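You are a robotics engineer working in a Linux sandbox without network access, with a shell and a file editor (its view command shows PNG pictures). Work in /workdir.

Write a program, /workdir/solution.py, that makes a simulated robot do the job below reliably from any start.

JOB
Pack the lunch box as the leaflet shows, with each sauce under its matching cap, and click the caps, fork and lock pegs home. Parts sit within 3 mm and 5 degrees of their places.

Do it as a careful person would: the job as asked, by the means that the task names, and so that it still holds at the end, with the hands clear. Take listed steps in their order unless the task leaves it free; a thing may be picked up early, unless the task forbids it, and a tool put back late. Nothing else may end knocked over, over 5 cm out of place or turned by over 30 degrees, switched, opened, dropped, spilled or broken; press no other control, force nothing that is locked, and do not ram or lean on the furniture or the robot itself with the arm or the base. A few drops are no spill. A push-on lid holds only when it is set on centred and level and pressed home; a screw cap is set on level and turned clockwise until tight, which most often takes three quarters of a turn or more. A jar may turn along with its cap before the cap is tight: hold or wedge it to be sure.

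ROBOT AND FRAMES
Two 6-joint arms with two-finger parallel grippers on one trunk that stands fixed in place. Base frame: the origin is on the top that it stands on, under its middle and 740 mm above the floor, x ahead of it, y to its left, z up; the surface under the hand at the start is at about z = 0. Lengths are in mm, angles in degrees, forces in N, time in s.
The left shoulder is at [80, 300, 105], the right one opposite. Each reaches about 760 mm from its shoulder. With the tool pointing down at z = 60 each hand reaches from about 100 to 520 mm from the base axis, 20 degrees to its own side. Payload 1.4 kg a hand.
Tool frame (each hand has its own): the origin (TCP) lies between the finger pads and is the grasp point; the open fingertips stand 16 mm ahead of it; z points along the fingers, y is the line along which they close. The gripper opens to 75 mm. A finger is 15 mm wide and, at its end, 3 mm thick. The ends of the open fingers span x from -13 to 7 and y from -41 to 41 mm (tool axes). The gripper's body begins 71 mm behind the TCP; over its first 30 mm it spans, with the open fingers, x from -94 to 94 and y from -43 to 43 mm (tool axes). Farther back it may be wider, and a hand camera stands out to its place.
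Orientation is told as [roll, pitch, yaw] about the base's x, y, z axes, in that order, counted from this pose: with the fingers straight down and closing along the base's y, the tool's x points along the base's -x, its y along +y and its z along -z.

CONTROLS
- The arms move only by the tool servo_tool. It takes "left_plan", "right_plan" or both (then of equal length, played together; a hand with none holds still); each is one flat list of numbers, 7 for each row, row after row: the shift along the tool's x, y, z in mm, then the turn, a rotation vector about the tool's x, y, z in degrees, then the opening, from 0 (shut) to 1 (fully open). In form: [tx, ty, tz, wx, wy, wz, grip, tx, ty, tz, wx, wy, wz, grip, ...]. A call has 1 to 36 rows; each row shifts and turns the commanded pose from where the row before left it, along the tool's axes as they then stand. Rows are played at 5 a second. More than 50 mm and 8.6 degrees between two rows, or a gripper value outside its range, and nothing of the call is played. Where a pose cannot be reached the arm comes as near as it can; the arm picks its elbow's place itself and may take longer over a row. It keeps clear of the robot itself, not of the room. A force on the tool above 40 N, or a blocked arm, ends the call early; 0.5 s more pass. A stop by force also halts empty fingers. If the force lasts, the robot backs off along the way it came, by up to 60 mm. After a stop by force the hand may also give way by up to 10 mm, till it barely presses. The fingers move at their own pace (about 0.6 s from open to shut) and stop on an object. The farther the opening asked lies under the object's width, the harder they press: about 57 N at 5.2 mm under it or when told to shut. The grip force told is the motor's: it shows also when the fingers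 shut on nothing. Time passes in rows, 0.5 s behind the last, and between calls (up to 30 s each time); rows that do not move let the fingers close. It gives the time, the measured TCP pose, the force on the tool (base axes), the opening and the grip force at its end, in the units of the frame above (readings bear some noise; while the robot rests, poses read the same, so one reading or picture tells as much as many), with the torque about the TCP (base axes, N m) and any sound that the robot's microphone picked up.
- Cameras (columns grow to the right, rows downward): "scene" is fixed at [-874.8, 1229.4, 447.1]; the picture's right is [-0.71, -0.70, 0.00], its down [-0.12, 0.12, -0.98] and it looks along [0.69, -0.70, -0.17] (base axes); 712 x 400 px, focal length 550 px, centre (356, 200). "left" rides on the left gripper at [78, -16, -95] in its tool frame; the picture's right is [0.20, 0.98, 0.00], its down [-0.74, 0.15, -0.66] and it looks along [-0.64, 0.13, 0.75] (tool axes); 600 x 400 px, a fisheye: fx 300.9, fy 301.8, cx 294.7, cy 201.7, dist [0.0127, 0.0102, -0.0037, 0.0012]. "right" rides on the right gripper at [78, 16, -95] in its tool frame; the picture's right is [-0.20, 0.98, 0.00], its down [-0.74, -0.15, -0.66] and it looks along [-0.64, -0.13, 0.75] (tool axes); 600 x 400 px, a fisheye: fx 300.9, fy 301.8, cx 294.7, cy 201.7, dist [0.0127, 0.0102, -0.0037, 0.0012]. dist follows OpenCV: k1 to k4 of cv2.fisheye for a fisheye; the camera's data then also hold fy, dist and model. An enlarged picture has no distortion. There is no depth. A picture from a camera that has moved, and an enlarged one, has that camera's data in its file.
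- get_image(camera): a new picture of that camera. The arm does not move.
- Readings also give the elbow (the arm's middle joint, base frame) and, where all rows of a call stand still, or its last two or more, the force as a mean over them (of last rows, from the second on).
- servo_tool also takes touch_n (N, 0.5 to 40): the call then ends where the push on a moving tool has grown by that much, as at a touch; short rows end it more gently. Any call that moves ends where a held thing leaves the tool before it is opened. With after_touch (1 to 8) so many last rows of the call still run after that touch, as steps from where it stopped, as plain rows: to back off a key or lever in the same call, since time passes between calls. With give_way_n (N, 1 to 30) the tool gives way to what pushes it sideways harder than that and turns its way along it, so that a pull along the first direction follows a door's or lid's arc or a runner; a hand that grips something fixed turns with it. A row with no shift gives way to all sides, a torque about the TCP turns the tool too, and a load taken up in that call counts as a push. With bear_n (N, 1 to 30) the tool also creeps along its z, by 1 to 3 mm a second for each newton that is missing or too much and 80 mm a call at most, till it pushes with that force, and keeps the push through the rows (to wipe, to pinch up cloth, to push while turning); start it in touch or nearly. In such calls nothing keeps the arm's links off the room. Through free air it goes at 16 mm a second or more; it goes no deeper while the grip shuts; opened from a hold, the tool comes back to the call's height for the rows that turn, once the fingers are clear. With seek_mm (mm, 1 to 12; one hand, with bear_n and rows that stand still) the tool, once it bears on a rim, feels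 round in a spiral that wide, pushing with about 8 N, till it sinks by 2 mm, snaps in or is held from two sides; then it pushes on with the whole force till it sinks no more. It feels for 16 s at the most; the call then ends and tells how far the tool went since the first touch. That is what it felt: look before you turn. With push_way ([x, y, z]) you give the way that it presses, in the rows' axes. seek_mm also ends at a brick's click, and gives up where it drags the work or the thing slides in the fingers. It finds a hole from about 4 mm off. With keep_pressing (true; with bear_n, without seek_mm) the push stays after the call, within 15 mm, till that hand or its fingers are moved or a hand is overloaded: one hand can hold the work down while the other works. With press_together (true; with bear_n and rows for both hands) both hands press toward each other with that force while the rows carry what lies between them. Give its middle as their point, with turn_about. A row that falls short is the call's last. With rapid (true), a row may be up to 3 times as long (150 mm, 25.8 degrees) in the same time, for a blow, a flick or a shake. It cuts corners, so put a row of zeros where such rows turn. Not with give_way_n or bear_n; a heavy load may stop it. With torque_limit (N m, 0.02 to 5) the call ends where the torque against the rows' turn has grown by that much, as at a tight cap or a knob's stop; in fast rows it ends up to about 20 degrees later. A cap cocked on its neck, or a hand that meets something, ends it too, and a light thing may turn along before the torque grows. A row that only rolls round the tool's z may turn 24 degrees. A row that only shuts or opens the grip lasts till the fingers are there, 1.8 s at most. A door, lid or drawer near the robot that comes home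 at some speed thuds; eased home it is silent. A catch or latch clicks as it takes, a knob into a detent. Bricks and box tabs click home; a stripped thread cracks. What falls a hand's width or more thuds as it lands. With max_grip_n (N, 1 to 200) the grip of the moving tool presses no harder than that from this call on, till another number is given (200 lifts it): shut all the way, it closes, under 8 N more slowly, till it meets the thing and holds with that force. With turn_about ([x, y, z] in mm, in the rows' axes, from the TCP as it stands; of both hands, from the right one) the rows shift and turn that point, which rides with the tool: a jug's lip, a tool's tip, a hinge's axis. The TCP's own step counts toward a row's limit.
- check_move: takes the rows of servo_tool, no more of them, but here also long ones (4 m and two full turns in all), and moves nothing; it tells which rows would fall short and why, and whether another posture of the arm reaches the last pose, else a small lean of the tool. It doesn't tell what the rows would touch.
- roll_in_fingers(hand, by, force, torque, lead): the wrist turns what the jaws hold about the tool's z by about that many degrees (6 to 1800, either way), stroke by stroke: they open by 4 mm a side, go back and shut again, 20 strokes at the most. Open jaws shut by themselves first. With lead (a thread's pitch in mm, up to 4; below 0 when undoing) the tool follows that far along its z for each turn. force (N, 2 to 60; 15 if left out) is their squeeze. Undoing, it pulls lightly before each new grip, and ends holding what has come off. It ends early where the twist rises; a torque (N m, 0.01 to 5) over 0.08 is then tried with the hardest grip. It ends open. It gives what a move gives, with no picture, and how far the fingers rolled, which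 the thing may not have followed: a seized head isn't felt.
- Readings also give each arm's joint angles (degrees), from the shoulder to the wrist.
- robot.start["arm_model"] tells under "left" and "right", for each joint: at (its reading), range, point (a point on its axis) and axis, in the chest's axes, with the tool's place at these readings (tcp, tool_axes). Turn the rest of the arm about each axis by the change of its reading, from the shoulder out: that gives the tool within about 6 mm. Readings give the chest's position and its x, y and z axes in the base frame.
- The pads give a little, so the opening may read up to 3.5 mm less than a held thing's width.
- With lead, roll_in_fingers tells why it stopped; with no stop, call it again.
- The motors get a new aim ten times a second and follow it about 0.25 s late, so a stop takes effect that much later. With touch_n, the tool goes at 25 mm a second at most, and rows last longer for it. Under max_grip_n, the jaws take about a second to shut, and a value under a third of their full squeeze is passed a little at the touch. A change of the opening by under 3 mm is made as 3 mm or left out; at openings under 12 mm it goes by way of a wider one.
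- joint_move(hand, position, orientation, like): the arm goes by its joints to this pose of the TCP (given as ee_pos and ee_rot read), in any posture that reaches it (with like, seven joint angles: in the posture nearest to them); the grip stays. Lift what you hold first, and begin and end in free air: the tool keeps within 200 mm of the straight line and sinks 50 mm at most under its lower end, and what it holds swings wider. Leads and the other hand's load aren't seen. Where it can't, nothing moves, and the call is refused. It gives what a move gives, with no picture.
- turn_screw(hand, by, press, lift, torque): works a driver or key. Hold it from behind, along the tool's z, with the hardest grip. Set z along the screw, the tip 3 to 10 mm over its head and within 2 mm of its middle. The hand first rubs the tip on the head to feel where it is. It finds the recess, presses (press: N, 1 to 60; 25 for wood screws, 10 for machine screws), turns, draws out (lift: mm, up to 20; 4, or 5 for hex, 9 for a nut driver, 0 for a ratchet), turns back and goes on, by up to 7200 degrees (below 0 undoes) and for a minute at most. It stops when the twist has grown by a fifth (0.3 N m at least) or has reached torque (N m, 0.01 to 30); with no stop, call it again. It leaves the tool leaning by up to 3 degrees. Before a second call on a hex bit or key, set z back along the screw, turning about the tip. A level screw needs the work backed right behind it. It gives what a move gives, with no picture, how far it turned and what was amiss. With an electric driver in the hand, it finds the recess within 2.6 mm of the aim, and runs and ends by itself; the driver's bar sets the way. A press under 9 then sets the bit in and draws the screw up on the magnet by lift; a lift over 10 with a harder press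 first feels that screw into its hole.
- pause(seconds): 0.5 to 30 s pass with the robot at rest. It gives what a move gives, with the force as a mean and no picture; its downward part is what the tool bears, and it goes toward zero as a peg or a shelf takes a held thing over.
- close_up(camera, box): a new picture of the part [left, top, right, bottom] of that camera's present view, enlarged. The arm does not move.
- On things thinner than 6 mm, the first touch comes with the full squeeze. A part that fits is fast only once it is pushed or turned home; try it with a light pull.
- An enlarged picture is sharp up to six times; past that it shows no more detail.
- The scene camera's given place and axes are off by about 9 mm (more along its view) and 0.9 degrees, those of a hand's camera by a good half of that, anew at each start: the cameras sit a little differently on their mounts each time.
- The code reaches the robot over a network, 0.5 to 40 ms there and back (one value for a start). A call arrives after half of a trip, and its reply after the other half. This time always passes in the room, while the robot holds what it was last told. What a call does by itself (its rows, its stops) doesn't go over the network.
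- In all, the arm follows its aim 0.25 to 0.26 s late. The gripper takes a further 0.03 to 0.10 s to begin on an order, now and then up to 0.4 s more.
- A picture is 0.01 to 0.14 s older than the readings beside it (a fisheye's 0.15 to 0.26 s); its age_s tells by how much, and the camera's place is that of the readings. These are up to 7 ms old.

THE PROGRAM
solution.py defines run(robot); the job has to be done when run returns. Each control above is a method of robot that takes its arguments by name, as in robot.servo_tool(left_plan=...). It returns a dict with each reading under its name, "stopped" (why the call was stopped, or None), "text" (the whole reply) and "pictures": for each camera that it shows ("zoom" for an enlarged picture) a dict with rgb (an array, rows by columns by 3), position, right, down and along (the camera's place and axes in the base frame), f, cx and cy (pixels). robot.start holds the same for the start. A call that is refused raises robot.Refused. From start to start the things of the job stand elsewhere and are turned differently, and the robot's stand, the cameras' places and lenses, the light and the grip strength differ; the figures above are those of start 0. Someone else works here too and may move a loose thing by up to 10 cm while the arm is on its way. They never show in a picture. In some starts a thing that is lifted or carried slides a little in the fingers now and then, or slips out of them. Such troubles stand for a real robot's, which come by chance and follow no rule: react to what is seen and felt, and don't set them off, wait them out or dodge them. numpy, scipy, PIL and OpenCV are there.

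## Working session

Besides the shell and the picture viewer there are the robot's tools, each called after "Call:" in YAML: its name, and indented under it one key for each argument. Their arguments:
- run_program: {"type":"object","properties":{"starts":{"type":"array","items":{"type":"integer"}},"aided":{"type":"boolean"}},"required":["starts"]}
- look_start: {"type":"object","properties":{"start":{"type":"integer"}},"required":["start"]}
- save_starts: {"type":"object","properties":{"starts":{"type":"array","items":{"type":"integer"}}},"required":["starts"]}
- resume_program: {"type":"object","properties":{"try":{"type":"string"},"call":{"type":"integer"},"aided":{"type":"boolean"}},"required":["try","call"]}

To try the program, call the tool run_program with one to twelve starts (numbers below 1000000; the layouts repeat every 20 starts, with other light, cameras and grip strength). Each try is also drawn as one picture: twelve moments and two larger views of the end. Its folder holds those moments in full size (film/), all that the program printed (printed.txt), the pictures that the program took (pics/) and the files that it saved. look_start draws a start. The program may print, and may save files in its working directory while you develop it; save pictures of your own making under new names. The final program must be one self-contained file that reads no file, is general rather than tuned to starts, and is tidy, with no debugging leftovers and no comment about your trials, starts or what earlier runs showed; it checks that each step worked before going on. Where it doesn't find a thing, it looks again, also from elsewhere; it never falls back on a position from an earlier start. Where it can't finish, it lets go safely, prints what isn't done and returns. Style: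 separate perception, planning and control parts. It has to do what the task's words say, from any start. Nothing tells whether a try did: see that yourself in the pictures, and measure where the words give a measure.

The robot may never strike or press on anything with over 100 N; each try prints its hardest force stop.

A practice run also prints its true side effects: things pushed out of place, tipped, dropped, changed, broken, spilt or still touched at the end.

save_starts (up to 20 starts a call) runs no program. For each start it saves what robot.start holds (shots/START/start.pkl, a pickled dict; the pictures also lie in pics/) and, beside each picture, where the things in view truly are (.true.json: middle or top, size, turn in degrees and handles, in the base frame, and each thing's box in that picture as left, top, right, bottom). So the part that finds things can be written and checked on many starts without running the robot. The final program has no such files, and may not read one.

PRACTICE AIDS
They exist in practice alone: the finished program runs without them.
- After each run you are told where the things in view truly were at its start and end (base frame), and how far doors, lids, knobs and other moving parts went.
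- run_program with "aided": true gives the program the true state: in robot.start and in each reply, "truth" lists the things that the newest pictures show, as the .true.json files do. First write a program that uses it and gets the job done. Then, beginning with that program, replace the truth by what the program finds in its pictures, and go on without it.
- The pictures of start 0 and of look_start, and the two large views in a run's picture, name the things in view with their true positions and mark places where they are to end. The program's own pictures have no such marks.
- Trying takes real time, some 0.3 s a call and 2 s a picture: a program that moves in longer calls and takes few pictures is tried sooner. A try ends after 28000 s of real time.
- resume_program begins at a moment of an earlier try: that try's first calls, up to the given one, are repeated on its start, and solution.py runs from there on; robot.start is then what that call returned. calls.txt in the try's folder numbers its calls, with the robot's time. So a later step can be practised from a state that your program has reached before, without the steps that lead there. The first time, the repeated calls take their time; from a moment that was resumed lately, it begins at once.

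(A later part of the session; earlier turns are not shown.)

```bash
cd /workdir; cat src/e_plan.py
```

```text
# ======================================================================================
# Planning: the leaflet
# ======================================================================================

PAD = pose((0, 0, 10))  # the middle of the pads' contact, in the tool's axes
LEANS = (0, 6, 12, 18, -6)  # of the tool about its closing line; above zero the camera sinks


@dataclass(eq=False)
class Grasp:
    """Ways for one hand to hold a part that is so wide between the fingers."""
    hand: Hand
    holds: np.ndarray  # poses of the tool in the part's axes
    width: float
    rises: tuple = (0,)  # how far above its seat the part may be let go; none if it must be taken anew for that
    shallow: bool = False  # whether the fingertips rest on the part

    def only(self, hold):
        return replace(self, holds=hold[None])


@dataclass(eq=False)
class Step:
    """How one part is held and where the leaflet puts it."""
    kind: Kind
    hand: str
    grip: tuple  # where the pads take it, in its own axes
    width: float
    squeeze: float
    onto: Kind
    seat: np.ndarray  # its final pose, in the axes of what it goes onto
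    guide: float  # how far above its seat it first comes between guides
    push: float = 0.0  # the force that clicks it home
    proud: float = 3.8  # how far above its seat it may come to rest before it is let go or pushed
    shut: float = 0.0  # the opening asked to hold it; a soft thing is squeezed no further
    tilts: tuple = (0,)  # turns about its length at which it may be set down
    part: Thing = None
    host: Thing = None
    grasp: Grasp = None  # how it was last taken
    spot: np.ndarray = None  # where it is to be put down for another grasp, if anywhere
    goal: np.ndarray = None  # the pose, like seat, that it is brought to
    misses: int = 0
    clicked: bool = False

    @property
    def pushed_in_fingers(self):
        return 0 < 2 * self.push < self.squeeze

    def tool(self, rise):
        """The tool's pose at which the held part is so far above its goal."""
        return lifted(self.host.pose @ self.goal @ inverse(self.part.local), rise)

    def offset(self):
        """How the part is shifted and turned from its goal, in the host's axes."""
        there = inverse(self.host.pose) @ self.part.pose
        return np.r_[there[:3, 3] - self.goal[:3, 3], turn_of(there[:3, :3] @ self.goal[:3, :3].T)]

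    def nearest_seat(self):
        """The seat, with the part the same way round as it is now."""
        there = inverse(self.host.pose) @ self.part.pose
        return max(self.seat @ spins(self.kind), key=lambda seat: np.trace(inverse(seat) @ there))

    def error(self):
        """How far the part is beside and above its seat, and how far it is turned or tilted."""
        miss = six_of(inverse(self.host.pose @ self.nearest_seat()) @ self.part.pose)
        return np.linalg.norm(miss[:2]), miss[2], np.linalg.norm(miss[3:6 if self.kind.period else 5])

    def in_seat(self):
        beside, above, turned = self.error()
        return beside < 2.6 and above < 2.6 and turned < 6

    def presume_seated(self, doubt):
        """Takes the part to be in its seat."""
        self.part.reset(self.host, self.nearest_seat(), np.multiply(doubt, (1, 1, 1, 1, 1, bool(self.kind.period))))

    def over_seat(self):
        """Whether a push from above is all that the part may still need."""
        beside, above, turned = self.error()
        return beside < 3 and above < max(self.proud, self.guide - 10) + 2 and turned < 15


def leaflet_steps(ring_colours):
    """The leaflet's steps in order, for a box whose three rings are marked with these colours."""
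    steps = [Step(ICE_PACK, "left", (0, 0, 12), 30, 25, BOX, flat_pose(0, 42, 4), 6.5, proud=2.5, tilts=(0, 4, 7)),
             Step(WRAP, "left", (0, 0, 16), 36, 5, BOX, flat_pose(0, 42, 20), 2, shut=31.3, tilts=(0, 4, 7)),
             Step(LONG_DIVIDER, "left", (0, 0, 45), 12, 30, BOX, flat_pose(0, 5, 4), 62, proud=42),
             Step(SHORT_DIVIDER, "left", (0, 0, 45), 12, 30, BOX, flat_pose(53, -34.5, 4, 90), 62, proud=42)]
    steps += [Step(POTS[colour], "left", (0, 0, 33), 36, 18, BOX, flat_pose(*ring, 4), 10)
              for colour, ring in zip(ring_colours, POT_RINGS)]
    steps += [Step(CAPS[colour], "right", (0, 0, 8.5), 41, 15, POTS[colour], flat_pose(0, 0, 36), 8.5, 15, 4.5)
              for colour in ring_colours]
    steps += [Step(SHAKER, "left", (0, 0, 41), 21, 15, BOX, flat_pose(75, -36, 4), 12),
              Step(LID, "right", (0, 4, 20), 14, 50, BOX, LID_SEAT, 7),
              Step(FORK, "right", (-7.7, 0, 11), 12, 30, CLOSED_BOX, flat_pose(7.7, -42, 75.3), 5, 15, 4.5)]
    return steps + [Step(PEG, "left", (0, 0, 24.5), 18, 50, CLOSED_BOX, flat_pose(0, y, 56), 14.8, 15, 12.5)
                    for y in (88, -88)]


def spins(kind):
    """The turns about its upright axis that leave a thing of this kind the same."""
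    return np.array([flat_pose(0, 0, 0, yaw) for yaw in np.arange(0, 360, kind.period or 15)])


def holds_at(grip, yaws, leans):
    """Tool poses that take a thing at the point grip, in the thing's axes."""
    return np.array([pose(grip, turn((0, 0, yaw)) @ turn((0, -lean, 0))) @ DOWN @ inverse(PAD)
                     for lean in leans for yaw in yaws])


def usual_grasp(step, hand):
    return Grasp(hand, holds_at(step.grip, (0, 180) if step.kind.period == 360 else (0,), LEANS), step.width)


def awkward_grasp(step, hand):
    """Holds for a part that has fallen."""
    if step.kind in DIVIDERS:  # by the ends of the handle, which stands out from the plate
        leans = np.array([-90, -60, -55, -50, -45, -40, 40, 45, 50, 55, 60, 90])
        out = np.sign(leans) * (1.8 + 6 * np.abs(np.sin(np.radians(leans))) + 4.7 * np.cos(np.radians(leans)))
        holds = [holds_at((0, -y, 43), (90,), (lean,))[0] for lean, y in zip(leans, out)]
        return Grasp(hand, np.array(holds), 29.5, (0, 18, 24, 30, 36), shallow=True)
    if step.kind.period:
        return Grasp(hand, holds_at(step.grip, (0, 180), (-35, -20, 28, 40)), step.width, ())
    leans = [sign * lean for sign in BOTH for lean in (20, 30, 40, 45, 50, 60, 75, 90, 110, 130, 135, 140, 160, 180)]
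    middle = step.kind.shape.mark[1] if step.kind is PEG else step.kind.shape.height / 2
    heights = middle + (step.grip[2] - middle) * np.clip(1.6 * np.cos(np.radians(leans)), -1, 1)
    holds = [holds_at((0, 0, z), (0,), (lean,))[0] for lean, z in zip(leans, heights)]
    return Grasp(hand, np.array(holds), step.width, ())


# ======================================================================================
# Planning: taking and placing
# ======================================================================================

MAST = (Shape([lathe([(65, 0), (65, 600)])]), np.eye(4))
TABLE = (Shape([block(-900, 900, -900, 900, -200, 0)]), np.eye(4))
FRONT_EDGE = 470  # the leaflet stands beyond this x
# Merits: of what cannot be done, of the least worth trying, of what will do without more ado, and of the best.
UNFIT, POOREST, FAIR, BEST = -9.0, -0.7, 0.3, 1.44


def body_margin(hand, tools, angles):
    """How far the fingers and the camera stay from the robot's mast, the arm's own foot and the other arm's side."""
    points = np.c_[(0, 0, 10, 1), (-80, 0, -50, 1), camera_mount(hand.side)[:, 3]]
    tip, heel, camera = np.moveaxis((inverse(hand.root) @ tools @ points)[..., :3, :], -1, 0)
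    gaps = [(tip, 106), (heel, 92), (camera, 48), (tip - shoulder(hand.side), 85)]
    gaps = [np.linalg.norm(gap[..., :2], axis=-1) - least for gap, least in gaps]
    near, from_foot = (gaps[-1] < 170) & ~np.isnan(angles).any(-1), np.full(gaps[-1].shape, np.inf)
    from_foot[near] = foot_margin(hand.side, angles[near])
    return np.min(gaps + [from_foot] + [hand.side * point[..., 1] + 205 for point in (tip, heel, camera)], axis=0)


def reach_margin(hand, tools):
    """By about how many degrees the joints stay inside their ranges, and the arm off the robot, at each tool pose."""
    angles = hand.angles_for(tools)
    margins = np.minimum(angles - JOINT_RANGE[:, 0], JOINT_RANGE[:, 1] - angles)
    margins[..., 2] = np.minimum(margins[..., 2], angles[..., 2] - 25)
    return np.minimum(np.nan_to_num(margins.min(-1), nan=-90), 0.5 * body_margin(hand, tools, angles))


def clearance(points, frames, obstacles, enough=6.0):
    """How far the points stay from the obstacles, (shape, pose) each, for each pose that carries them."""
    poses, span = frames.reshape(-1, 4, 4), np.linalg.norm(points, axis=1).max()
    least = np.full(len(poses), enough)
    for shape, frame in obstacles:
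        close = np.nonzero(outside(shape, frame, poses[:, :2, 3]) < span + enough)[0]
        for some in np.array_split(close, len(close) // 500 + 1):
            relative = inverse(frame) @ poses[some]
            cloud = points @ np.swapaxes(relative[:, :3, :3], 1, 2) + relative[:, None, :3, 3]
            owner, point = np.nonzero(cloud[..., 2] < shape.height + enough)
            cloud = cloud[owner, point]
            for solid in shape.bulk:
                near = ((cloud > solid.corners.min(0) - enough) & (cloud < solid.corners.max(0) + enough)).all(-1)
                np.minimum.at(least, some[owner[near]], solid.distance(cloud[near]))
    return least.reshape(frames.shape[:-2])


def headroom(obstacles, place=None):
    """A height at which things pass over the obstacles, or over those near a place."""
    return 14 + max([50] + [extent(shape.corners, frame)[1] for shape, frame in obstacles
                            if place is None or outside(shape, frame, place[:2]) < 90])


def rate(hand, tools, lift, room):
    """Rates tool poses by reach, there and lifted, and by the room for the hand; below zero they will not do."""
    margin = np.minimum(reach_margin(hand, tools), reach_margin(hand, lifted(tools, lift)))
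    by_reach, by_room = np.minimum((margin - 2) / 10, 1.2), np.minimum((room + 1) / 5, 1.2)
    front = (tools[..., 0, :] @ np.c_[(-94, 0, -53, 1), (100, 0, -104, 1), (-85, 0, -166, 1)]).max(-1)
    merits = np.minimum(by_reach, by_room) + 0.1 * (by_reach + by_room) - 0.005 * (front - FRONT_EDGE).clip(0)
    for failed in hand.failures:
        near = np.linalg.norm((tools - failed)[..., :3, 3], axis=-1) < 40
        merits -= 0.3 * (near & (np.einsum("...ij,ij", tools[..., :3, :3], failed[:3, :3]) > 2.8))
    return merits


def weaker(one, other):
    """The merit of two things that both have to work."""
    return np.minimum(one, other) + 0.075 * (np.maximum(one, other) - BEST)


def rate_picks(world, part, frame, grasp):
    """For each hold on a part at this pose: the best spin of the part to take it at, and the merit of that."""
    obstacles, variants = world.obstacles(part) + [TABLE], spins(part.kind)
    tools = frame @ variants @ grasp.holds[:, None]
    room = clearance(hand_points(grasp.width + 12), tools, obstacles)
    merits = rate(grasp.hand, tools, max(headroom(obstacles, frame[:3, 3]) - frame[2, 3], 45), room)
    merits -= 3 * (tools[..., 2, 2] + 0.55).clip(0) + 0.5 * np.abs(tools[..., 2, 1])
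    return variants[merits.argmax(1)], merits.max(1)


def goals_for(step, grasp):
    """The poses in the host's axes that the part may be brought to, those at which it is let go, and their costs."""
    half = np.abs(step.kind.shape.corners[:, 1]).max() * (step.kind is not WRAP)
    tilted = {tilt: pose((0, 0, half * np.sin(np.radians(tilt))), turn((tilt, 0, 0))) for tilt in step.tilts}
    options = [(step.seat @ tilted[tilt] @ spin, rise, 0.01 * (tilt + rise))
               for tilt in step.tilts for spin in spins(step.kind) for rise in grasp.rises]
    goals, rises, costs = (np.array(column) for column in zip(*options))
    return goals, np.array([lifted(goal, rise) for goal, rise in zip(goals, rises)]), costs


def rate_places(world, step, grasp):
    """For each hold: the best goal for the part, how far above that it is let go, and the merit."""
    goals, releases, costs = goals_for(step, grasp)
    obstacles, seat = world.obstacles(step.part), (step.host.pose @ step.seat)[:3, 3]
    tools = step.host.pose @ releases @ grasp.holds[:, None]
    room = clearance(hand_points(grasp.width + 5), tools, obstacles)
    merits = rate(grasp.hand, tools, headroom(obstacles, seat) - seat[2] - min(grasp.rises), room) - costs
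    best = merits.argmax(1)
    return goals[best], (releases - goals)[best, 2, 3], merits.max(1)


def ways_to_rest(part):
    """The turns from upright at which the part may be put down."""
    if part.kind in DIVIDERS:
        return [(84, 0, 0)] + [(0, 0, 0)] * part.held
    return [(0, 0, 0)] + [(0, 90, 0)] * (not part.kind.period and (part.kind.hollow or bool(tilt_of(part.pose) > 20)))


def free_spots(world, part):
    """Poses at which the part can rest clear of everything, one array for each way of resting."""
    kind, obstacles = part.kind, world.obstacles(part) + [MAST]
    places = np.mgrid[150:411:26, -416:417:26].reshape(2, -1).T
    places = level(places, world.floor(places))
    for way in ways_to_rest(part):
        rest = resting(kind.shape, turn(way))
        low, high = carry(rest, kind.shape.corners).min(0) - 6, carry(rest, kind.shape.corners).max(0) + 6
        xs, ys = (np.linspace(a, b + 1, int((b - a) / 10) + 1) for a, b in zip(low[:2], high[:2]))
        plot = np.array(list(itertools.product(xs, ys, (7, 60))))
        yaws = range(0, 360, 15) if kind.period or any(way) else (0,)
        frames = np.array([flat_pose(*place, yaw) for place in places for yaw in yaws])
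        frames = frames[clearance(plot, frames, obstacles) >= 6]
        if len(frames):
            yield frames[np.random.default_rng(0).permutation(len(frames))[:900]] @ rest


def rate_spots(world, part, spots, grasp):
    """The merit of each hold at each of these poses of the part, which differ only in place and yaw."""
    relative = spins(part.kind) @ grasp.holds[:, None]
    points, tools = hand_points(grasp.width + 12), spots[0] @ relative
    above_floor = extent(points, tools)[0] - extent(part.kind.shape.corners, spots[0])[0]
    hold, spin = np.nonzero((np.abs(tools[..., 2, 1]) < 0.1) & (above_floor > 0) & (tools[..., 2, 2] < -0.55))
    tools = spots[:, None] @ relative[hold, spin]
    spot, way = np.nonzero(rate(grasp.hand, tools, 70, 6) > FAIR)
    room = np.minimum(clearance(points, tools[spot, way], world.obstacles(part)), above_floor[hold, spin][way])
    merits = np.full((len(spots), len(grasp.holds)), UNFIT)
    np.maximum.at(merits, (spot, hold[way]), rate(grasp.hand, tools[spot, way], 70, room))
    return merits


def plan_pick(world, step):
    """How to take the part, and the pose at which to put it down for another grasp first (or None)."""
    part = step.part
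    grasps = [usual_grasp(step, world.hands[step.hand])]
    for widened in (False, True):
        if widened:
            grasps = [make(step, hand) for make in (usual_grasp, awkward_grasp) for hand in world.hands.values()]
        ways = [grasp.only(hold) for grasp in grasps for hold in grasp.holds]
        turned, picks = map(np.concatenate, zip(*[rate_picks(world, part, part.pose, grasp) for grasp in grasps]))
        onward = np.concatenate([rate_places(world, step, grasp)[2] if grasp.rises else np.full(len(grasp.holds), UNFIT)
                                 for grasp in grasps])
        merits = weaker(picks, onward) - 0.15 * np.abs([way.holds[0, 2, 0] for way in ways])
        options = [(merits.max(), merits.argmax(), None)]
        if merits.max() > FAIR:
            break
    else:
        options += plan_regrasps(world, part, grasps, picks, onward)
    merit, best, spot = max(options, key=lambda option: option[0])
    if merit < POOREST:
        raise Stuck(f"the {part.name} lies where the fingers cannot take it")
    way = ways[best]
    if spot is not None:
        spot = spot @ rate_picks(world, part, spot, way)[0][0] @ inverse(turned[best])
    return way.only(turned[best] @ way.holds[0]), spot


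def plan_regrasps(world, part, grasps, picks, onward):
    """The best (merit, hold, first spot) for putting the part down once, twice and so on, on its way to its seat."""
    groups, options = list(free_spots(world, part)), []
    if groups:
        spots = np.concatenate(groups)
        there = np.block([[rate_spots(world, part, group, grasp) for grasp in grasps] for group in groups])
        for count in range(1, 5):
            via = weaker(there, weaker(there, onward).max(1)[:, None])
            onward = via.max(0)
            best = weaker(picks, onward).argmax()
            options.append((weaker(picks, onward)[best] - 0.12 * count, best, spots[via[:, best].argmax()]))
    return options


def plan_put_down(world, part, grasp):
    """Any pose at which the held part can be left."""
    grasp = grasp.only(inverse(part.local))
    rated = [(rate_spots(world, part, spots, grasp)[:, 0], spots) for spots in free_spots(world, part)]
    options = [(merits.max(), spots[merits.argmax()]) for merits, spots in rated if merits.max() > 0]
    if not options:
        raise Stuck(f"there is no place to put the {part.name} down")
    spot = max(options, key=lambda option: option[0])[1]
    return spot @ rate_picks(world, part, spot, grasp)[0][0]


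def plan_reach(world, part, grasp):
    """The roll of the hold and the opening that bring the fingers round the part, between what is next to it."""
    options = [(0, 12)] + [(roll, 8) for roll in (0, 4, -4, 7, -7, 10, -10, 14, -14) if not grasp.shallow]
    options = [(PAD @ pose(axes=turn((roll, 0, 0))) @ inverse(PAD), grasp.width + spare) for roll, spare in options]
    rooms = [clearance(hand_points(opening), part.pose @ grasp.holds @ roll, world.obstacles(part), 1.0)[0]
             for roll, opening in options]
    return options[np.argmax(rooms) if max(rooms) > 0 else 0]


def plan_tamp(world, step, hand):
    """The tool's pose, in the part's axes, at which the shut fingertips touch the middle of its top."""
    holds = holds_at((*step.grip[:2], step.kind.shape.height + 6), range(0, 360, 15), LEANS)
    tools = step.part.pose @ holds
    turns = np.abs([wrap(yaw_of(tool) - yaw_of(hand.tool.pose)) for tool in tools])
    merits = rate(hand, tools, 45, clearance(hand_points(0), tools, world.obstacles(step.part)))
    return holds[(merits - 0.5 * np.abs(holds[:, 2, 0]) - 0.001 * turns).argmax()]


# ======================================================================================
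# Planning: where the box stands, and the arms' ways
# ======================================================================================


def box_is_clear(world, box, frames, gap=12.0):
    """Whether the box keeps clear of everything around it at each of these poses."""
    corners = rounded(-95, 95, -75, 75, 10)
    rim = level(np.r_[np.linspace(corners, np.roll(corners, 1, 0), 8).reshape(-1, 2), rounded(-15, 15, -99, 99, 0)], 8)
    around = [(thing.shape, thing.pose) for thing in world.others(box) if thing.parent is None] + [MAST]
    cloud = rim @ np.swapaxes(frames[:, :2, :3], 1, 2) + frames[:, None, :2, 3]
    inside = [outside(box.shape, np.eye(4), (np.linalg.inv(frames) @ there[:, 3])[:, :2]) == 0 for _, there in around]
    clear = [outside(shape, there, cloud).min(1) > gap for shape, there in around]
    return np.all(clear, axis=0) & ~np.any(inside, axis=0)


def rate_box_poses(world, steps, todo, frames):
    """For each pose of the box, the merit of the hardest of the steps to do."""
    placed, worst, total = {BOX: np.eye(4), CLOSED_BOX: np.eye(4)}, np.full(len(frames), np.inf), 0
    obstacles = [(BOX.shape, np.eye(4))]
    for step in steps:
        host = placed[step.onto]
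        if step in todo:
            grasp = (awkward_grasp if lies_flat(step) else usual_grasp)(step, world.hands[step.hand])
            picks = rate_picks(world, step.part, step.part.pose, grasp)[1]
            if not step.part.found or step.part.handled or picks.max() < FAIR:  # its grasp is still open
                picks[:] = BEST
            _, releases, costs = goals_for(step, grasp)
            tools = host @ releases @ grasp.holds[:, None]
            room = clearance(hand_points(grasp.width + 5), tools, obstacles)
            hold, goal = np.nonzero(room >= min(room.max() - 2, 3))
            lift = headroom(obstacles) - (host @ step.seat)[2, 3]
            merits = rate(grasp.hand, frames[:, None] @ tools[hold, goal], lift, room[hold, goal]) - costs[goal]
            merits = np.minimum(merits, picks[hold]).max(1)
            worst, total = np.minimum(worst, merits), total + merits
        placed[step.kind] = host @ step.seat
        obstacles.append((step.kind.shape, host @ step.seat))
    return worst + 0.3 * total / len(todo)


def lies_flat(step):
    """Whether the step's part is a divider that can only be taken by the ends of its handle."""
    return step.kind in DIVIDERS and step.part.found and tilt_of(step.part.pose) > 45


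def plan_box_pose(world, box, steps, todo):
    """Where the box should stand for both arms to reach into it."""
    if rate_box_poses(world, steps, todo, box.pose[None])[0] > 0.9:
        return box.pose
    frames = np.array([flat_pose(x, y, 0, yaw) for x in range(190, 291, 20) for y in range(-80, 121, 20)
                       for yaw in range(0, 360, 15)])
    frames = frames[box_is_clear(world, box, frames, 18)]
    if not len(frames):
        return box.pose
    turns = np.abs([wrap(yaw_of(frame) - yaw_of(box.pose)) for frame in frames])
    return frames[(rate_box_poses(world, steps, todo, frames) - 0.0003 * turns).argmax()]


def slide(start, goal):
    """Poses on the table from start to goal, close together."""
    turned = wrap(yaw_of(goal) - yaw_of(start))
    count = int(max(np.linalg.norm(goal[:2, 3] - start[:2, 3]) / 10, abs(turned) / 4)) + 1
    return [flat_pose(*(start[:2, 3] + share * (goal[:2, 3] - start[:2, 3])), 0, yaw_of(start) + share * turned)
            for share in np.linspace(0, 1, count + 1)[1:]]


def plan_box_path(world, box, goal):
    """A way for the box to its goal; it is turned at a place where there is room for that."""
    start, best = box.pose, None
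    spots = [goal[:2, 3], start[:2, 3]] + [(x, y) for x in (210, 250, 290, 330) for y in range(-120, 121, 20)]
    for spot in spots:
        before, after = flat_pose(*spot, 0, yaw_of(start)), flat_pose(*spot, 0, yaw_of(goal))
        path = np.array(slide(start, before) + slide(before, after) + slide(after, goal))
        cost = len(path) + 30 * (~box_is_clear(world, box, path)).sum() + 0.05 * max(spot[0] - 250, 0)
        if best is None or cost < best[0]:
            best = cost, path
    return best[1]


def plan_drag(world, hands, box, path):
    """The hand, its hold on the box's wall or ear, its opening, and the part of the path that it can go."""
    grips = [((x, s * 73.5, 57), 0) for x in (-55, -35, 35, 60) for s in BOTH]
    grips += [((s * 93.5, y, 57), 90) for y in (-25, 35) for s in BOTH]
    grips, opening = ([((0, s * 91, 61), 90) for s in BOTH], 46) if box.kind is CLOSED_BOX else (grips, 24)
    chosen = np.concatenate([holds_at(grip, (yaw, yaw + 180), (0, 12)) for grip, yaw in grips])
    room = clearance(hand_points(opening - 4), box.pose @ chosen, world.obstacles())
    options = []
    for hand in hands:
        tools = np.r_[box.pose[None], path][:, None] @ chosen
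        margin = np.minimum(reach_margin(hand, tools), reach_margin(hand, lifted(tools, 40)))
        fine = (margin > 6) & (hand.side * tools[..., 1, 3] > -130)
        steps = np.cumprod(fine, axis=0).sum(0) - 1
        for i, count in enumerate(steps):
            if count > 0 and room[i] > 2:
                merit = count + 0.1 * min(margin[:count + 1, i].min(), 20) + 0.5 * room[i]
                options.append((merit, hand.name, chosen[i], opening, path[:count]))
    return max(options, key=lambda option: option[0])[1:] if options else None


def plan_view(hand, target, distance=230.0, avoid=()):
    """A tool pose from which the camera has target clear of the fingers, and not from the yaws to avoid."""
    aim = camera_mount(hand.side)[:3, 3] + np.array([-0.38, 0.1 * hand.side, 0.92]) * distance
    options = [(yaw, lean) for yaw in range(-180, 180, 15) for lean in (-10, 0, 10, 20, 30, 40)]
    tools = np.array([flat_pose(*target, yaw) @ pose(axes=turn((0, -lean, 0))) for yaw, lean in options])
    tools = tools @ DOWN @ pose(-aim)
    tools[:, 2, 3] = np.maximum(tools[:, 2, 3], 125)
    yaws, leans = np.array(options).T
    reach = np.linalg.norm(tools[:, :2, 3] - shoulder(hand.side)[:2], axis=1)
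    merits = np.minimum(reach_margin(hand, tools), 8) - 0.08 * np.abs(leans) - 0.2 * (170 - reach).clip(0)
    merits -= 0.02 * np.abs(np.nan_to_num(hand.angles_for(tools)[:, 5])) + 0.2 * (tools[:, 0, 3] - 400).clip(0)
    for yaw in avoid:
        merits -= 6 * (np.abs(wrap(yaws - yaw)) < 50)
    return tools[merits.argmax()], yaws[merits.argmax()]


def straight(start, goal, count):
    change = six_of(inverse(start) @ goal)
    return np.array([start @ pose_of(share * change) for share in np.linspace(0, 1, count + 1)[1:]])


def plan_travel(hand, goal, height, points):
    """Tool poses that raise these points of the tool to height, if the arm can, swing over and come down on goal."""
    start, first, last = hand.tool.pose, hand.joints.angles, hand.angles_for(goal)
    if np.isnan(last).any():
        raise Trouble(f"the {hand.name} arm cannot reach")
    count = int(np.abs(last - first).max() / 2) + 2
    tools = np.array([hand.tool_at(angles) for angles in np.linspace(first, last, count)])
    lowest = np.linspace(start[2, 3], goal[2, 3], count)
    for tool, low in zip(tools, lowest):
        tool[2, 3] = max(tool[2, 3] + height - extent(points, tool)[0], low)
        while tool[2, 3] > low and reach_margin(hand, tool) < 3:
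            tool[2, 3] = max(tool[2, 3] - 3, low)
    return np.r_[straight(start, tools[0], 10), tools[1:], straight(tools[-1], goal, 10)]


def above(tool, distance):
    """The tool drawn back upward, square to its closing line."""
    way = (0, 0, 1) - tool[2, 1] * tool[:3, 1]
    return pose(distance * way / np.linalg.norm(way)) @ tool


def stand_off(world, tool):
    """The tool drawn back so far that the open fingers have room to narrow on their way down."""
    distances = np.arange(30, 101, 10)
    tools = np.array([above(tool, distance) for distance in distances])
    room = clearance(hand_points(FULL_OPENING), tools, world.obstacles())
    return above(tool, distances[np.minimum(room, 3).argmax()] + 15)
```

```bash
cd /workdir; cat src/f_control.py src/a_geometry.py
```

```text
# ======================================================================================
# Control
# ======================================================================================

FRICTION = np.array([0.21, 0.5, 0.42, 0.22, 0.19, 0.17])  # how far each joint trails its aim, degrees
STIFFNESS = np.array([1.4, 1.4, 1.4, 0.175, 0.175, 0.175])  # N m for each degree beyond that
MOST_ROWS = 36


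class Arm:
    """Moves one soft arm to true poses, aiming ahead of its joints' friction and sag."""

    def __init__(self, robot, world, name):
        self.robot, self.world, self.name, self.hand = robot, world, name, world.hands[name]
        self.aim, self.sag = self.hand.joints.angles.copy(), np.zeros(6)
        self.opening, self.squeeze, self.reply, self.clicks = FULL_OPENING, 200.0, robot.start, 0
        self.view_yaws = []

    @property
    def pose(self):
        return self.hand.tool.pose

    @property
    def load(self):
        return [thing for thing in self.world.others() if thing.parent is self.hand.tool]

    def send(self, aims, rest):
        """Plays one row for each set of joint aims, then rows at rest."""
        if len(aims):
            aims = [*np.linspace(self.aim, aims[0], int(np.abs(aims[0] - self.aim).sum() / 7) + 2)[1:], *aims[1:]]
        frames = [chain(self.hand.side, angles)[0] for angles in [self.aim, *aims]]
        rows = [six_of(inverse(a) @ b) for a, b in zip(frames, frames[1:])] + [np.zeros(6)] * rest
        rows = np.c_[np.array(rows), np.full(len(rows), self.opening / FULL_OPENING)]
        for first in range(0, len(rows), MOST_ROWS):
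            plan = {f"{self.name}_plan": rows[first:first + MOST_ROWS].ravel().tolist()}
            try:
                self.reply = self.robot.servo_tool(**plan, max_grip_n=float(self.squeeze))
            except self.robot.Refused as refusal:
                self.aim = self.hand.joints.angles + self.sag
                raise Trouble(f"a move was refused: {refusal}") from None
            for hand in self.world.hands.values():
                hand.read(self.reply)
            self.clicks += any(sound in str(self.reply.get("heard")) for sound in ("click", "snap"))
            if self.reply["stopped"]:
                self.aim = self.hand.joints.angles.copy()
                raise Trouble(self.reply["stopped"])
            if "out of reach" in self.reply["text"]:
                self.aim = self.hand.joints.angles + self.sag
                raise Trouble(f"the {self.name} arm fell short")
        self.aim = aims[-1] if len(aims) else self.aim

    def follow(self, tools, pace, rest=2, free=True):
        """Takes the tool along these poses at pace mm a row. In free air it learns the arm's sag."""
        now = self.hand.joints.angles
        path = np.r_[now[None], self.hand.angles_for(np.asarray(tools))]
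        if np.isnan(path).any():
            raise Trouble(f"the {self.name} arm cannot reach")
        path = path.clip(JOINT_RANGE[:, 0] + 1, JOINT_RANGE[:, 1] - 1)
        places = np.array([chain(self.hand.side, angles)[0][:3, 3] for angles in path])
        turns = np.abs(np.diff(path, axis=0))
        lengths = np.maximum(np.linalg.norm(np.diff(places, axis=0), axis=1) / pace, turns.sum(1) / min(pace / 2, 6))
        lengths = np.r_[0, np.cumsum(lengths + 1e-6)]
        count = int(1.1 * lengths[-1]) + 1 + 2 * (lengths[-1] > 2)
        speeds = np.minimum(np.minimum(np.arange(count) + 1, count - np.arange(count)), 2.5)
        at = np.cumsum(speeds) / speeds.sum() * lengths[-1]
        path = np.array([np.interp(at, lengths, joint) for joint in path.T]).T
        path = np.where(np.abs(path - now).max(0) < 0.07, now, path)
        drag, aims = np.clip((self.aim - now - self.sag) / FRICTION, -1, 1), []
        for before, angles in zip(np.r_[now[None], path], path):
            drag = np.clip(drag + (angles - before) / 0.1, -1, 1)
            aims.append(angles + self.sag + FRICTION * drag)
        self.send(aims, rest)
        short = np.linalg.norm(places[-1] - chain(self.hand.side, self.hand.joints.angles)[0][:3, 3])
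        if free and short > 6 and np.linalg.norm(self.reply[f"{self.name}_force"]) > 12:
            raise Trouble(f"the {self.name} hand met something")
        if free:
            self.sag = np.clip(self.sag + 0.7 * np.clip(path[-1] - self.hand.joints.angles, -1.5, 1.5), -5, 5)

    def glide(self, goal, pace=15.0, rest=2, free=True):
        self.follow(straight(self.pose, goal, 8), pace, rest, free)

    def check_reach(self, goal):
        angles = self.hand.angles_for(goal)
        if not ((angles > JOINT_RANGE[:, 0] - 1) & (angles < JOINT_RANGE[:, 1] + 1)).all():
            raise Trouble(f"the {self.name} arm cannot reach")

    def sink(self, goal, free_above=np.inf):
        """Lowers the tool in short moves to goal, or until something stops it. Above free_above it is in free air."""
        self.check_reach(goal)
        height = self.pose[2, 3] - goal[2, 3]
        for rise in np.linspace(height, 0, int(abs(height) / 9) + 2)[1:]:
            self.glide(lifted(goal, rise), 5, 1, free=rise > free_above)
            if self.pose[2, 3] - goal[2, 3] - rise > 4:
                break

    def settle(self, goal, within=0.6, tries=5, point=PAD):
        """Corrects the tool's pose until a point that it carries is within so many mm of where goal has it."""
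        self.check_reach(goal)
        for _ in range(tries):
            miss = six_of(inverse(goal @ point) @ self.pose @ point)
            if np.linalg.norm(miss[:3] * (1, 1, 0.5)) < within and np.abs(miss[3:]).max() < 0.7 * within:
                break
            self.glide(goal, 6.0, 1)

    def holds(self):
        return self.reply[f"{self.name}_finger_force"] > 1.2 and self.hand.opening > 2

    def grip(self, opening, squeeze=None, rest=2):
        self.opening, self.squeeze = min(opening, FULL_OPENING), squeeze or self.squeeze
        self.send([], rest)

    def press(self, force, point=PAD, rows=6):
        """Leans on what the tool touches with this force (base axes), through a point that it carries."""
        now = self.hand.joints.angles
        tool, joints = chain(self.hand.side, now)
        at = (tool @ point)[:3, 3]
        torques = np.array([frame[:3, :3] @ axis @ np.cross(at - frame[:3, 3], force) for frame, axis in joints]) / 1000
        aim = now + self.sag + torques / STIFFNESS + FRICTION * np.clip(torques / STIFFNESS / FRICTION, -1, 1)
        rows = max(rows, int(np.abs(aim - self.aim).sum() / 4) + 1)
        self.send(np.linspace(self.aim, aim, rows + 1)[1:], 3)

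    def outline(self):
        """Points of the hand and of what it holds, in the tool's axes."""
        held = [carry(thing.local, thing.shape.corners) for thing in self.load]
        return np.concatenate([hand_points(FULL_OPENING)] + held)

    def safe_height(self):
        return max(headroom(self.world.obstacles()), 80) + (0 if self.load else 6)

    def travel(self, goal):
        """Goes to goal over the top of everything. Empty fingers open."""
        if not self.load:
            self.opening = FULL_OPENING
        self.follow(plan_travel(self.hand, goal, self.safe_height(), self.outline()), 30.0, 3)

    def park(self):
        self.travel(flat_pose(240, 310 * self.hand.side, 155) @ DOWN)

    def back_off(self):
        """Lifts the hand straight up, over everything if it can. Empty fingers then open."""
        rise = max(self.safe_height() - extent(self.outline(), self.pose)[0], 23)
        while rise > 23 and reach_margin(self.hand, lifted(self.pose, rise)) < 1:
            rise -= 5
        self.glide(lifted(self.pose, rise - 8), 10, 0, free=False)
        if not self.load:
            self.opening = FULL_OPENING
        self.glide(lifted(self.pose, 8), 10, 3)

    def recover(self, trouble):
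        print(f"Trying again: {trouble}")
        with suppress(Trouble):
            self.send([], 2)
        for thing in [] if self.holds() else self.load:
            thing.lose()
        with suppress(Trouble):
            if not self.load and self.holds():
                self.grip(self.hand.opening + 8)
            self.back_off()

    def picture(self):
        return View(self.robot.get_image(camera=self.name)["pictures"][self.name], self.hand.gains)

    def view_of(self, target, distance=230.0, unlike=1):
        """A picture of target, from another side than so many of the last ones."""
        tool, yaw = plan_view(self.hand, np.asarray(target, float), distance, self.view_yaws[:unlike])
        self.view_yaws.insert(0, yaw)
        try:
            self.travel(tool)
        except Trouble as trouble:
            self.recover(trouble)
        return self.picture()
"""Packs the lunch box as its leaflet shows.

Lengths are in mm, angles in degrees and forces in N. A pose is a 4 x 4 matrix.
The file has five parts: geometry and models, perception, planning, control, and the job.
"""
import itertools
from contextlib import suppress
from dataclasses import dataclass, replace
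from functools import lru_cache

import cv2
import numpy as np
from scipy.linalg import block_diag
from scipy.spatial import ConvexHull
from scipy.spatial.transform import Rotation


class Trouble(Exception):
    """Something did not go as planned."""


class Stuck(Exception):
    """The job cannot go on."""


# ======================================================================================
# Geometry
# ======================================================================================


def turn(vector):
    """Rotation matrix of a rotation vector."""
    return cv2.Rodrigues(np.radians(np.asarray(vector, float)))[0]


def turn_of(matrix):
    """Rotation vector of a rotation matrix."""
    return np.degrees(Rotation.from_matrix(matrix).as_rotvec())


def hinge(axis, angles):
    """The pose, or the array of poses, turned about a unit axis by these angles."""
    cross, angles = np.zeros((4, 4)), np.radians(angles)[..., None, None]
    cross[:3, :3] = [[0, -axis[2], axis[1]], [axis[2], 0, -axis[0]], [-axis[1], axis[0], 0]]
    return np.eye(4) + np.sin(angles) * cross + (1 - np.cos(angles)) * (cross @ cross)


def pose(place=(0, 0, 0), axes=np.eye(3)):
    frame = np.eye(4)
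    frame[:3, :3], frame[:3, 3] = axes, place
    return frame


def flat_pose(x, y, z, yaw=0.0):
    return pose((x, y, z), turn((0, 0, yaw)))


def pose_of(six):
    return pose(six[:3], turn(six[3:6]))


def six_of(frame):
    return np.r_[frame[:3, 3], turn_of(frame[:3, :3])]


def inverse(frame):
    return pose(-frame[:3, :3].T @ frame[:3, 3], frame[:3, :3].T)


def carry(frame, points):
    return np.asarray(points, float) @ frame[:3, :3].T + frame[:3, 3]


def lifted(frames, height):
    return pose((0, 0, height)) @ frames


def adjoint(frame):
    """Takes a small shift and turn, given in the axes of frame, to the axes that frame is given in."""
    axes = frame[:3, :3]
    return np.block([[axes, np.radians(np.cross(frame[:3, 3], axes.T).T)], [np.zeros((3, 3)), axes]])


def yaw_of(frame):
    return np.degrees(np.arctan2(frame[1, 0], frame[0, 0]))


def tilt_of(frame):
    return np.degrees(np.arccos(np.clip(frame[2, 2], -1, 1)))


def wrap(angle, period=360.0):
    return (angle + period / 2) % period - period / 2


def apart(one, other, distance, angle):
    """Whether two poses differ by more than this distance or this angle."""
    change = six_of(inverse(one) @ other)
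    return np.linalg.norm(change[:3]) > distance or np.linalg.norm(change[3:]) > angle


def ramp(value, low, high):
    return np.clip((value - low) / (high - low), 0, 1)


def grid(middle, radius, step):
    """Places (x, y) within radius of middle."""
    places = np.mgrid[-radius:radius:step, -radius:radius:step].reshape(2, -1).T
    return places[np.linalg.norm(places, axis=1) < radius] + middle[:2]


def extent(points, frames):
    """The height of the lowest and of the highest of these points, for each pose that carries them."""
    heights = frames[..., 2, :3] @ points.T + frames[..., 2, 3:]
    return heights.min(-1), heights.max(-1)


def outside(shape, frame, places):
    """How far each place (x, y) lies outside the rectangle that a shape takes up on the table."""
    axes = turn((0, 0, yaw_of(frame)))[:2, :2]
    corners, places = carry(frame, shape.corners)[:, :2] @ axes, places @ axes
    return np.linalg.norm(np.maximum(corners.min(0) - places, places - corners.max(0)).clip(0), axis=-1)


def slopes(function, count, step=0.01):
    """Derivatives of a vector function of count numbers, at zero."""
    middle = function(np.zeros(count))
    return np.array([(function(row) - middle) / step for row in np.eye(count) * step]).T


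class Solid:
    """A convex body, the hull of the given corners. One without a colour only hides things."""

    def __init__(self, corners, colour=None, flat=False):
        self.corners, self.colour, self.flat = np.asarray(corners, float), colour, flat
        hull = ConvexHull(self.corners)
        self.middle = self.corners[hull.vertices].mean(0)
        self.radius = np.linalg.norm(self.corners - self.middle, axis=1).max()
        self.faces = hull.equations
        self.planes = np.unique(hull.equations.round(5), axis=0)
        face, side = np.nonzero(np.arange(len(hull.simplices))[:, None] < hull.neighbors)
        self.between = np.c_[face, hull.neighbors[face, side]]
        self.edges = np.c_[hull.simplices[face, (side + 1) % 3], hull.simplices[face, (side + 2) % 3]]

    def moved(self, frame):
        return Solid(carry(frame, self.corners), self.colour, self.flat)

    def outline(self, eye, spacing):
        """Points on the outline seen from eye, spacing radians apart, and the outward way at each."""
        front = self.faces[:, :3] @ eye + self.faces[:, 3] > 0
        edges = self.edges[front[self.between[:, 0]] != front[self.between[:, 1]]]
        if not len(edges):
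            return np.zeros((0, 3)), np.zeros((0, 3))
        a, b = self.corners[edges[:, 0]] - eye, self.corners[edges[:, 1]] - eye
        out = np.cross(a, b)
        span = np.linalg.norm(out, axis=1)
        out *= (-np.sign(out @ (self.middle - eye)) / (span + 1e-9))[:, None]
        span = np.arctan2(span, (a * b).sum(1))
        ends = np.cumsum(span)
        at = np.arange(spacing / 2, ends[-1], spacing)
        edge = np.searchsorted(ends, at)
        share = ((ends[edge] - at) / span[edge])[:, None]
        return eye + a[edge] * share + b[edge] * (1 - share), out[edge]

    def entry(self, eye, points):
        """How far toward each point (1 at the point) a ray from eye enters; inf where it misses."""
        rays, centre = points - eye, self.middle - eye
        near_by = (rays @ centre) ** 2 >= (centre @ centre - self.radius ** 2) * (rays ** 2).sum(1)
        result = np.full(len(points), np.inf)
        if near_by.any():
            above = self.planes[:, :3] @ eye + self.planes[:, 3]
            rate = rays[near_by] @ self.planes[:, :3].T
            cross = -above / np.where(np.abs(rate) < 1e-9, 1e-9, rate)
            near = np.where(rate < 0, cross, 0).max(1).clip(0)
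            far = np.where(rate >= 0, cross, np.inf).min(1)
            result[near_by] = np.where(near < far, near, np.inf)
        return result

    def distance(self, points):
        """How far each point lies outside the farthest face; below zero inside."""
        return (points @ self.planes[:, :3].T + self.planes[:, 3]).max(1)


def level(ring, z):
    return np.c_[ring, np.full(len(ring), z)]


def rounded(x0, x1, y0, y1, radius):
    angles = np.linspace(0, np.pi / 2, 5)
    centres = [(x1 - radius, y1 - radius), (x0 + radius, y1 - radius),
               (x0 + radius, y0 + radius), (x1 - radius, y0 + radius)]
    return np.concatenate([centre + radius * np.c_[np.cos(angles + i * np.pi / 2), np.sin(angles + i * np.pi / 2)]
                           for i, centre in enumerate(centres)])


def block(x0, x1, y0, y1, z0, z1, colour=None, radius=0.0, bevel=0.0, flat=False):
    """An upright block with rounded corners and bevelled top and bottom edges."""
    (x0, x1), (y0, y1) = sorted((x0, x1)), sorted((y0, y1))
    rings = [level(rounded(x0 + cut, x1 - cut, y0 + cut, y1 - cut, max(radius - cut, 0)), z)
             for cut, z in ((bevel, z0), (0, z0 + bevel), (0, z1 - bevel), (bevel, z1))]
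    return Solid(np.concatenate(rings), colour, flat)


def lathe(profile, colour=None, x=0.0, y=0.0, flat=False):
    """An upright round body from pairs of radius and height."""
    angles = np.arange(28) * 2 * np.pi / 28
    ring = np.c_[np.cos(angles), np.sin(angles)]
    return Solid(np.concatenate([level((x, y) + radius * ring, z) for radius, z in profile]), colour, flat)


def disc(radius, z, colour, x=0.0, y=0.0):
    """A round patch on a level face."""
    return lathe([(radius, z - 0.05), (radius, z)], colour, x, y, flat=True)
```

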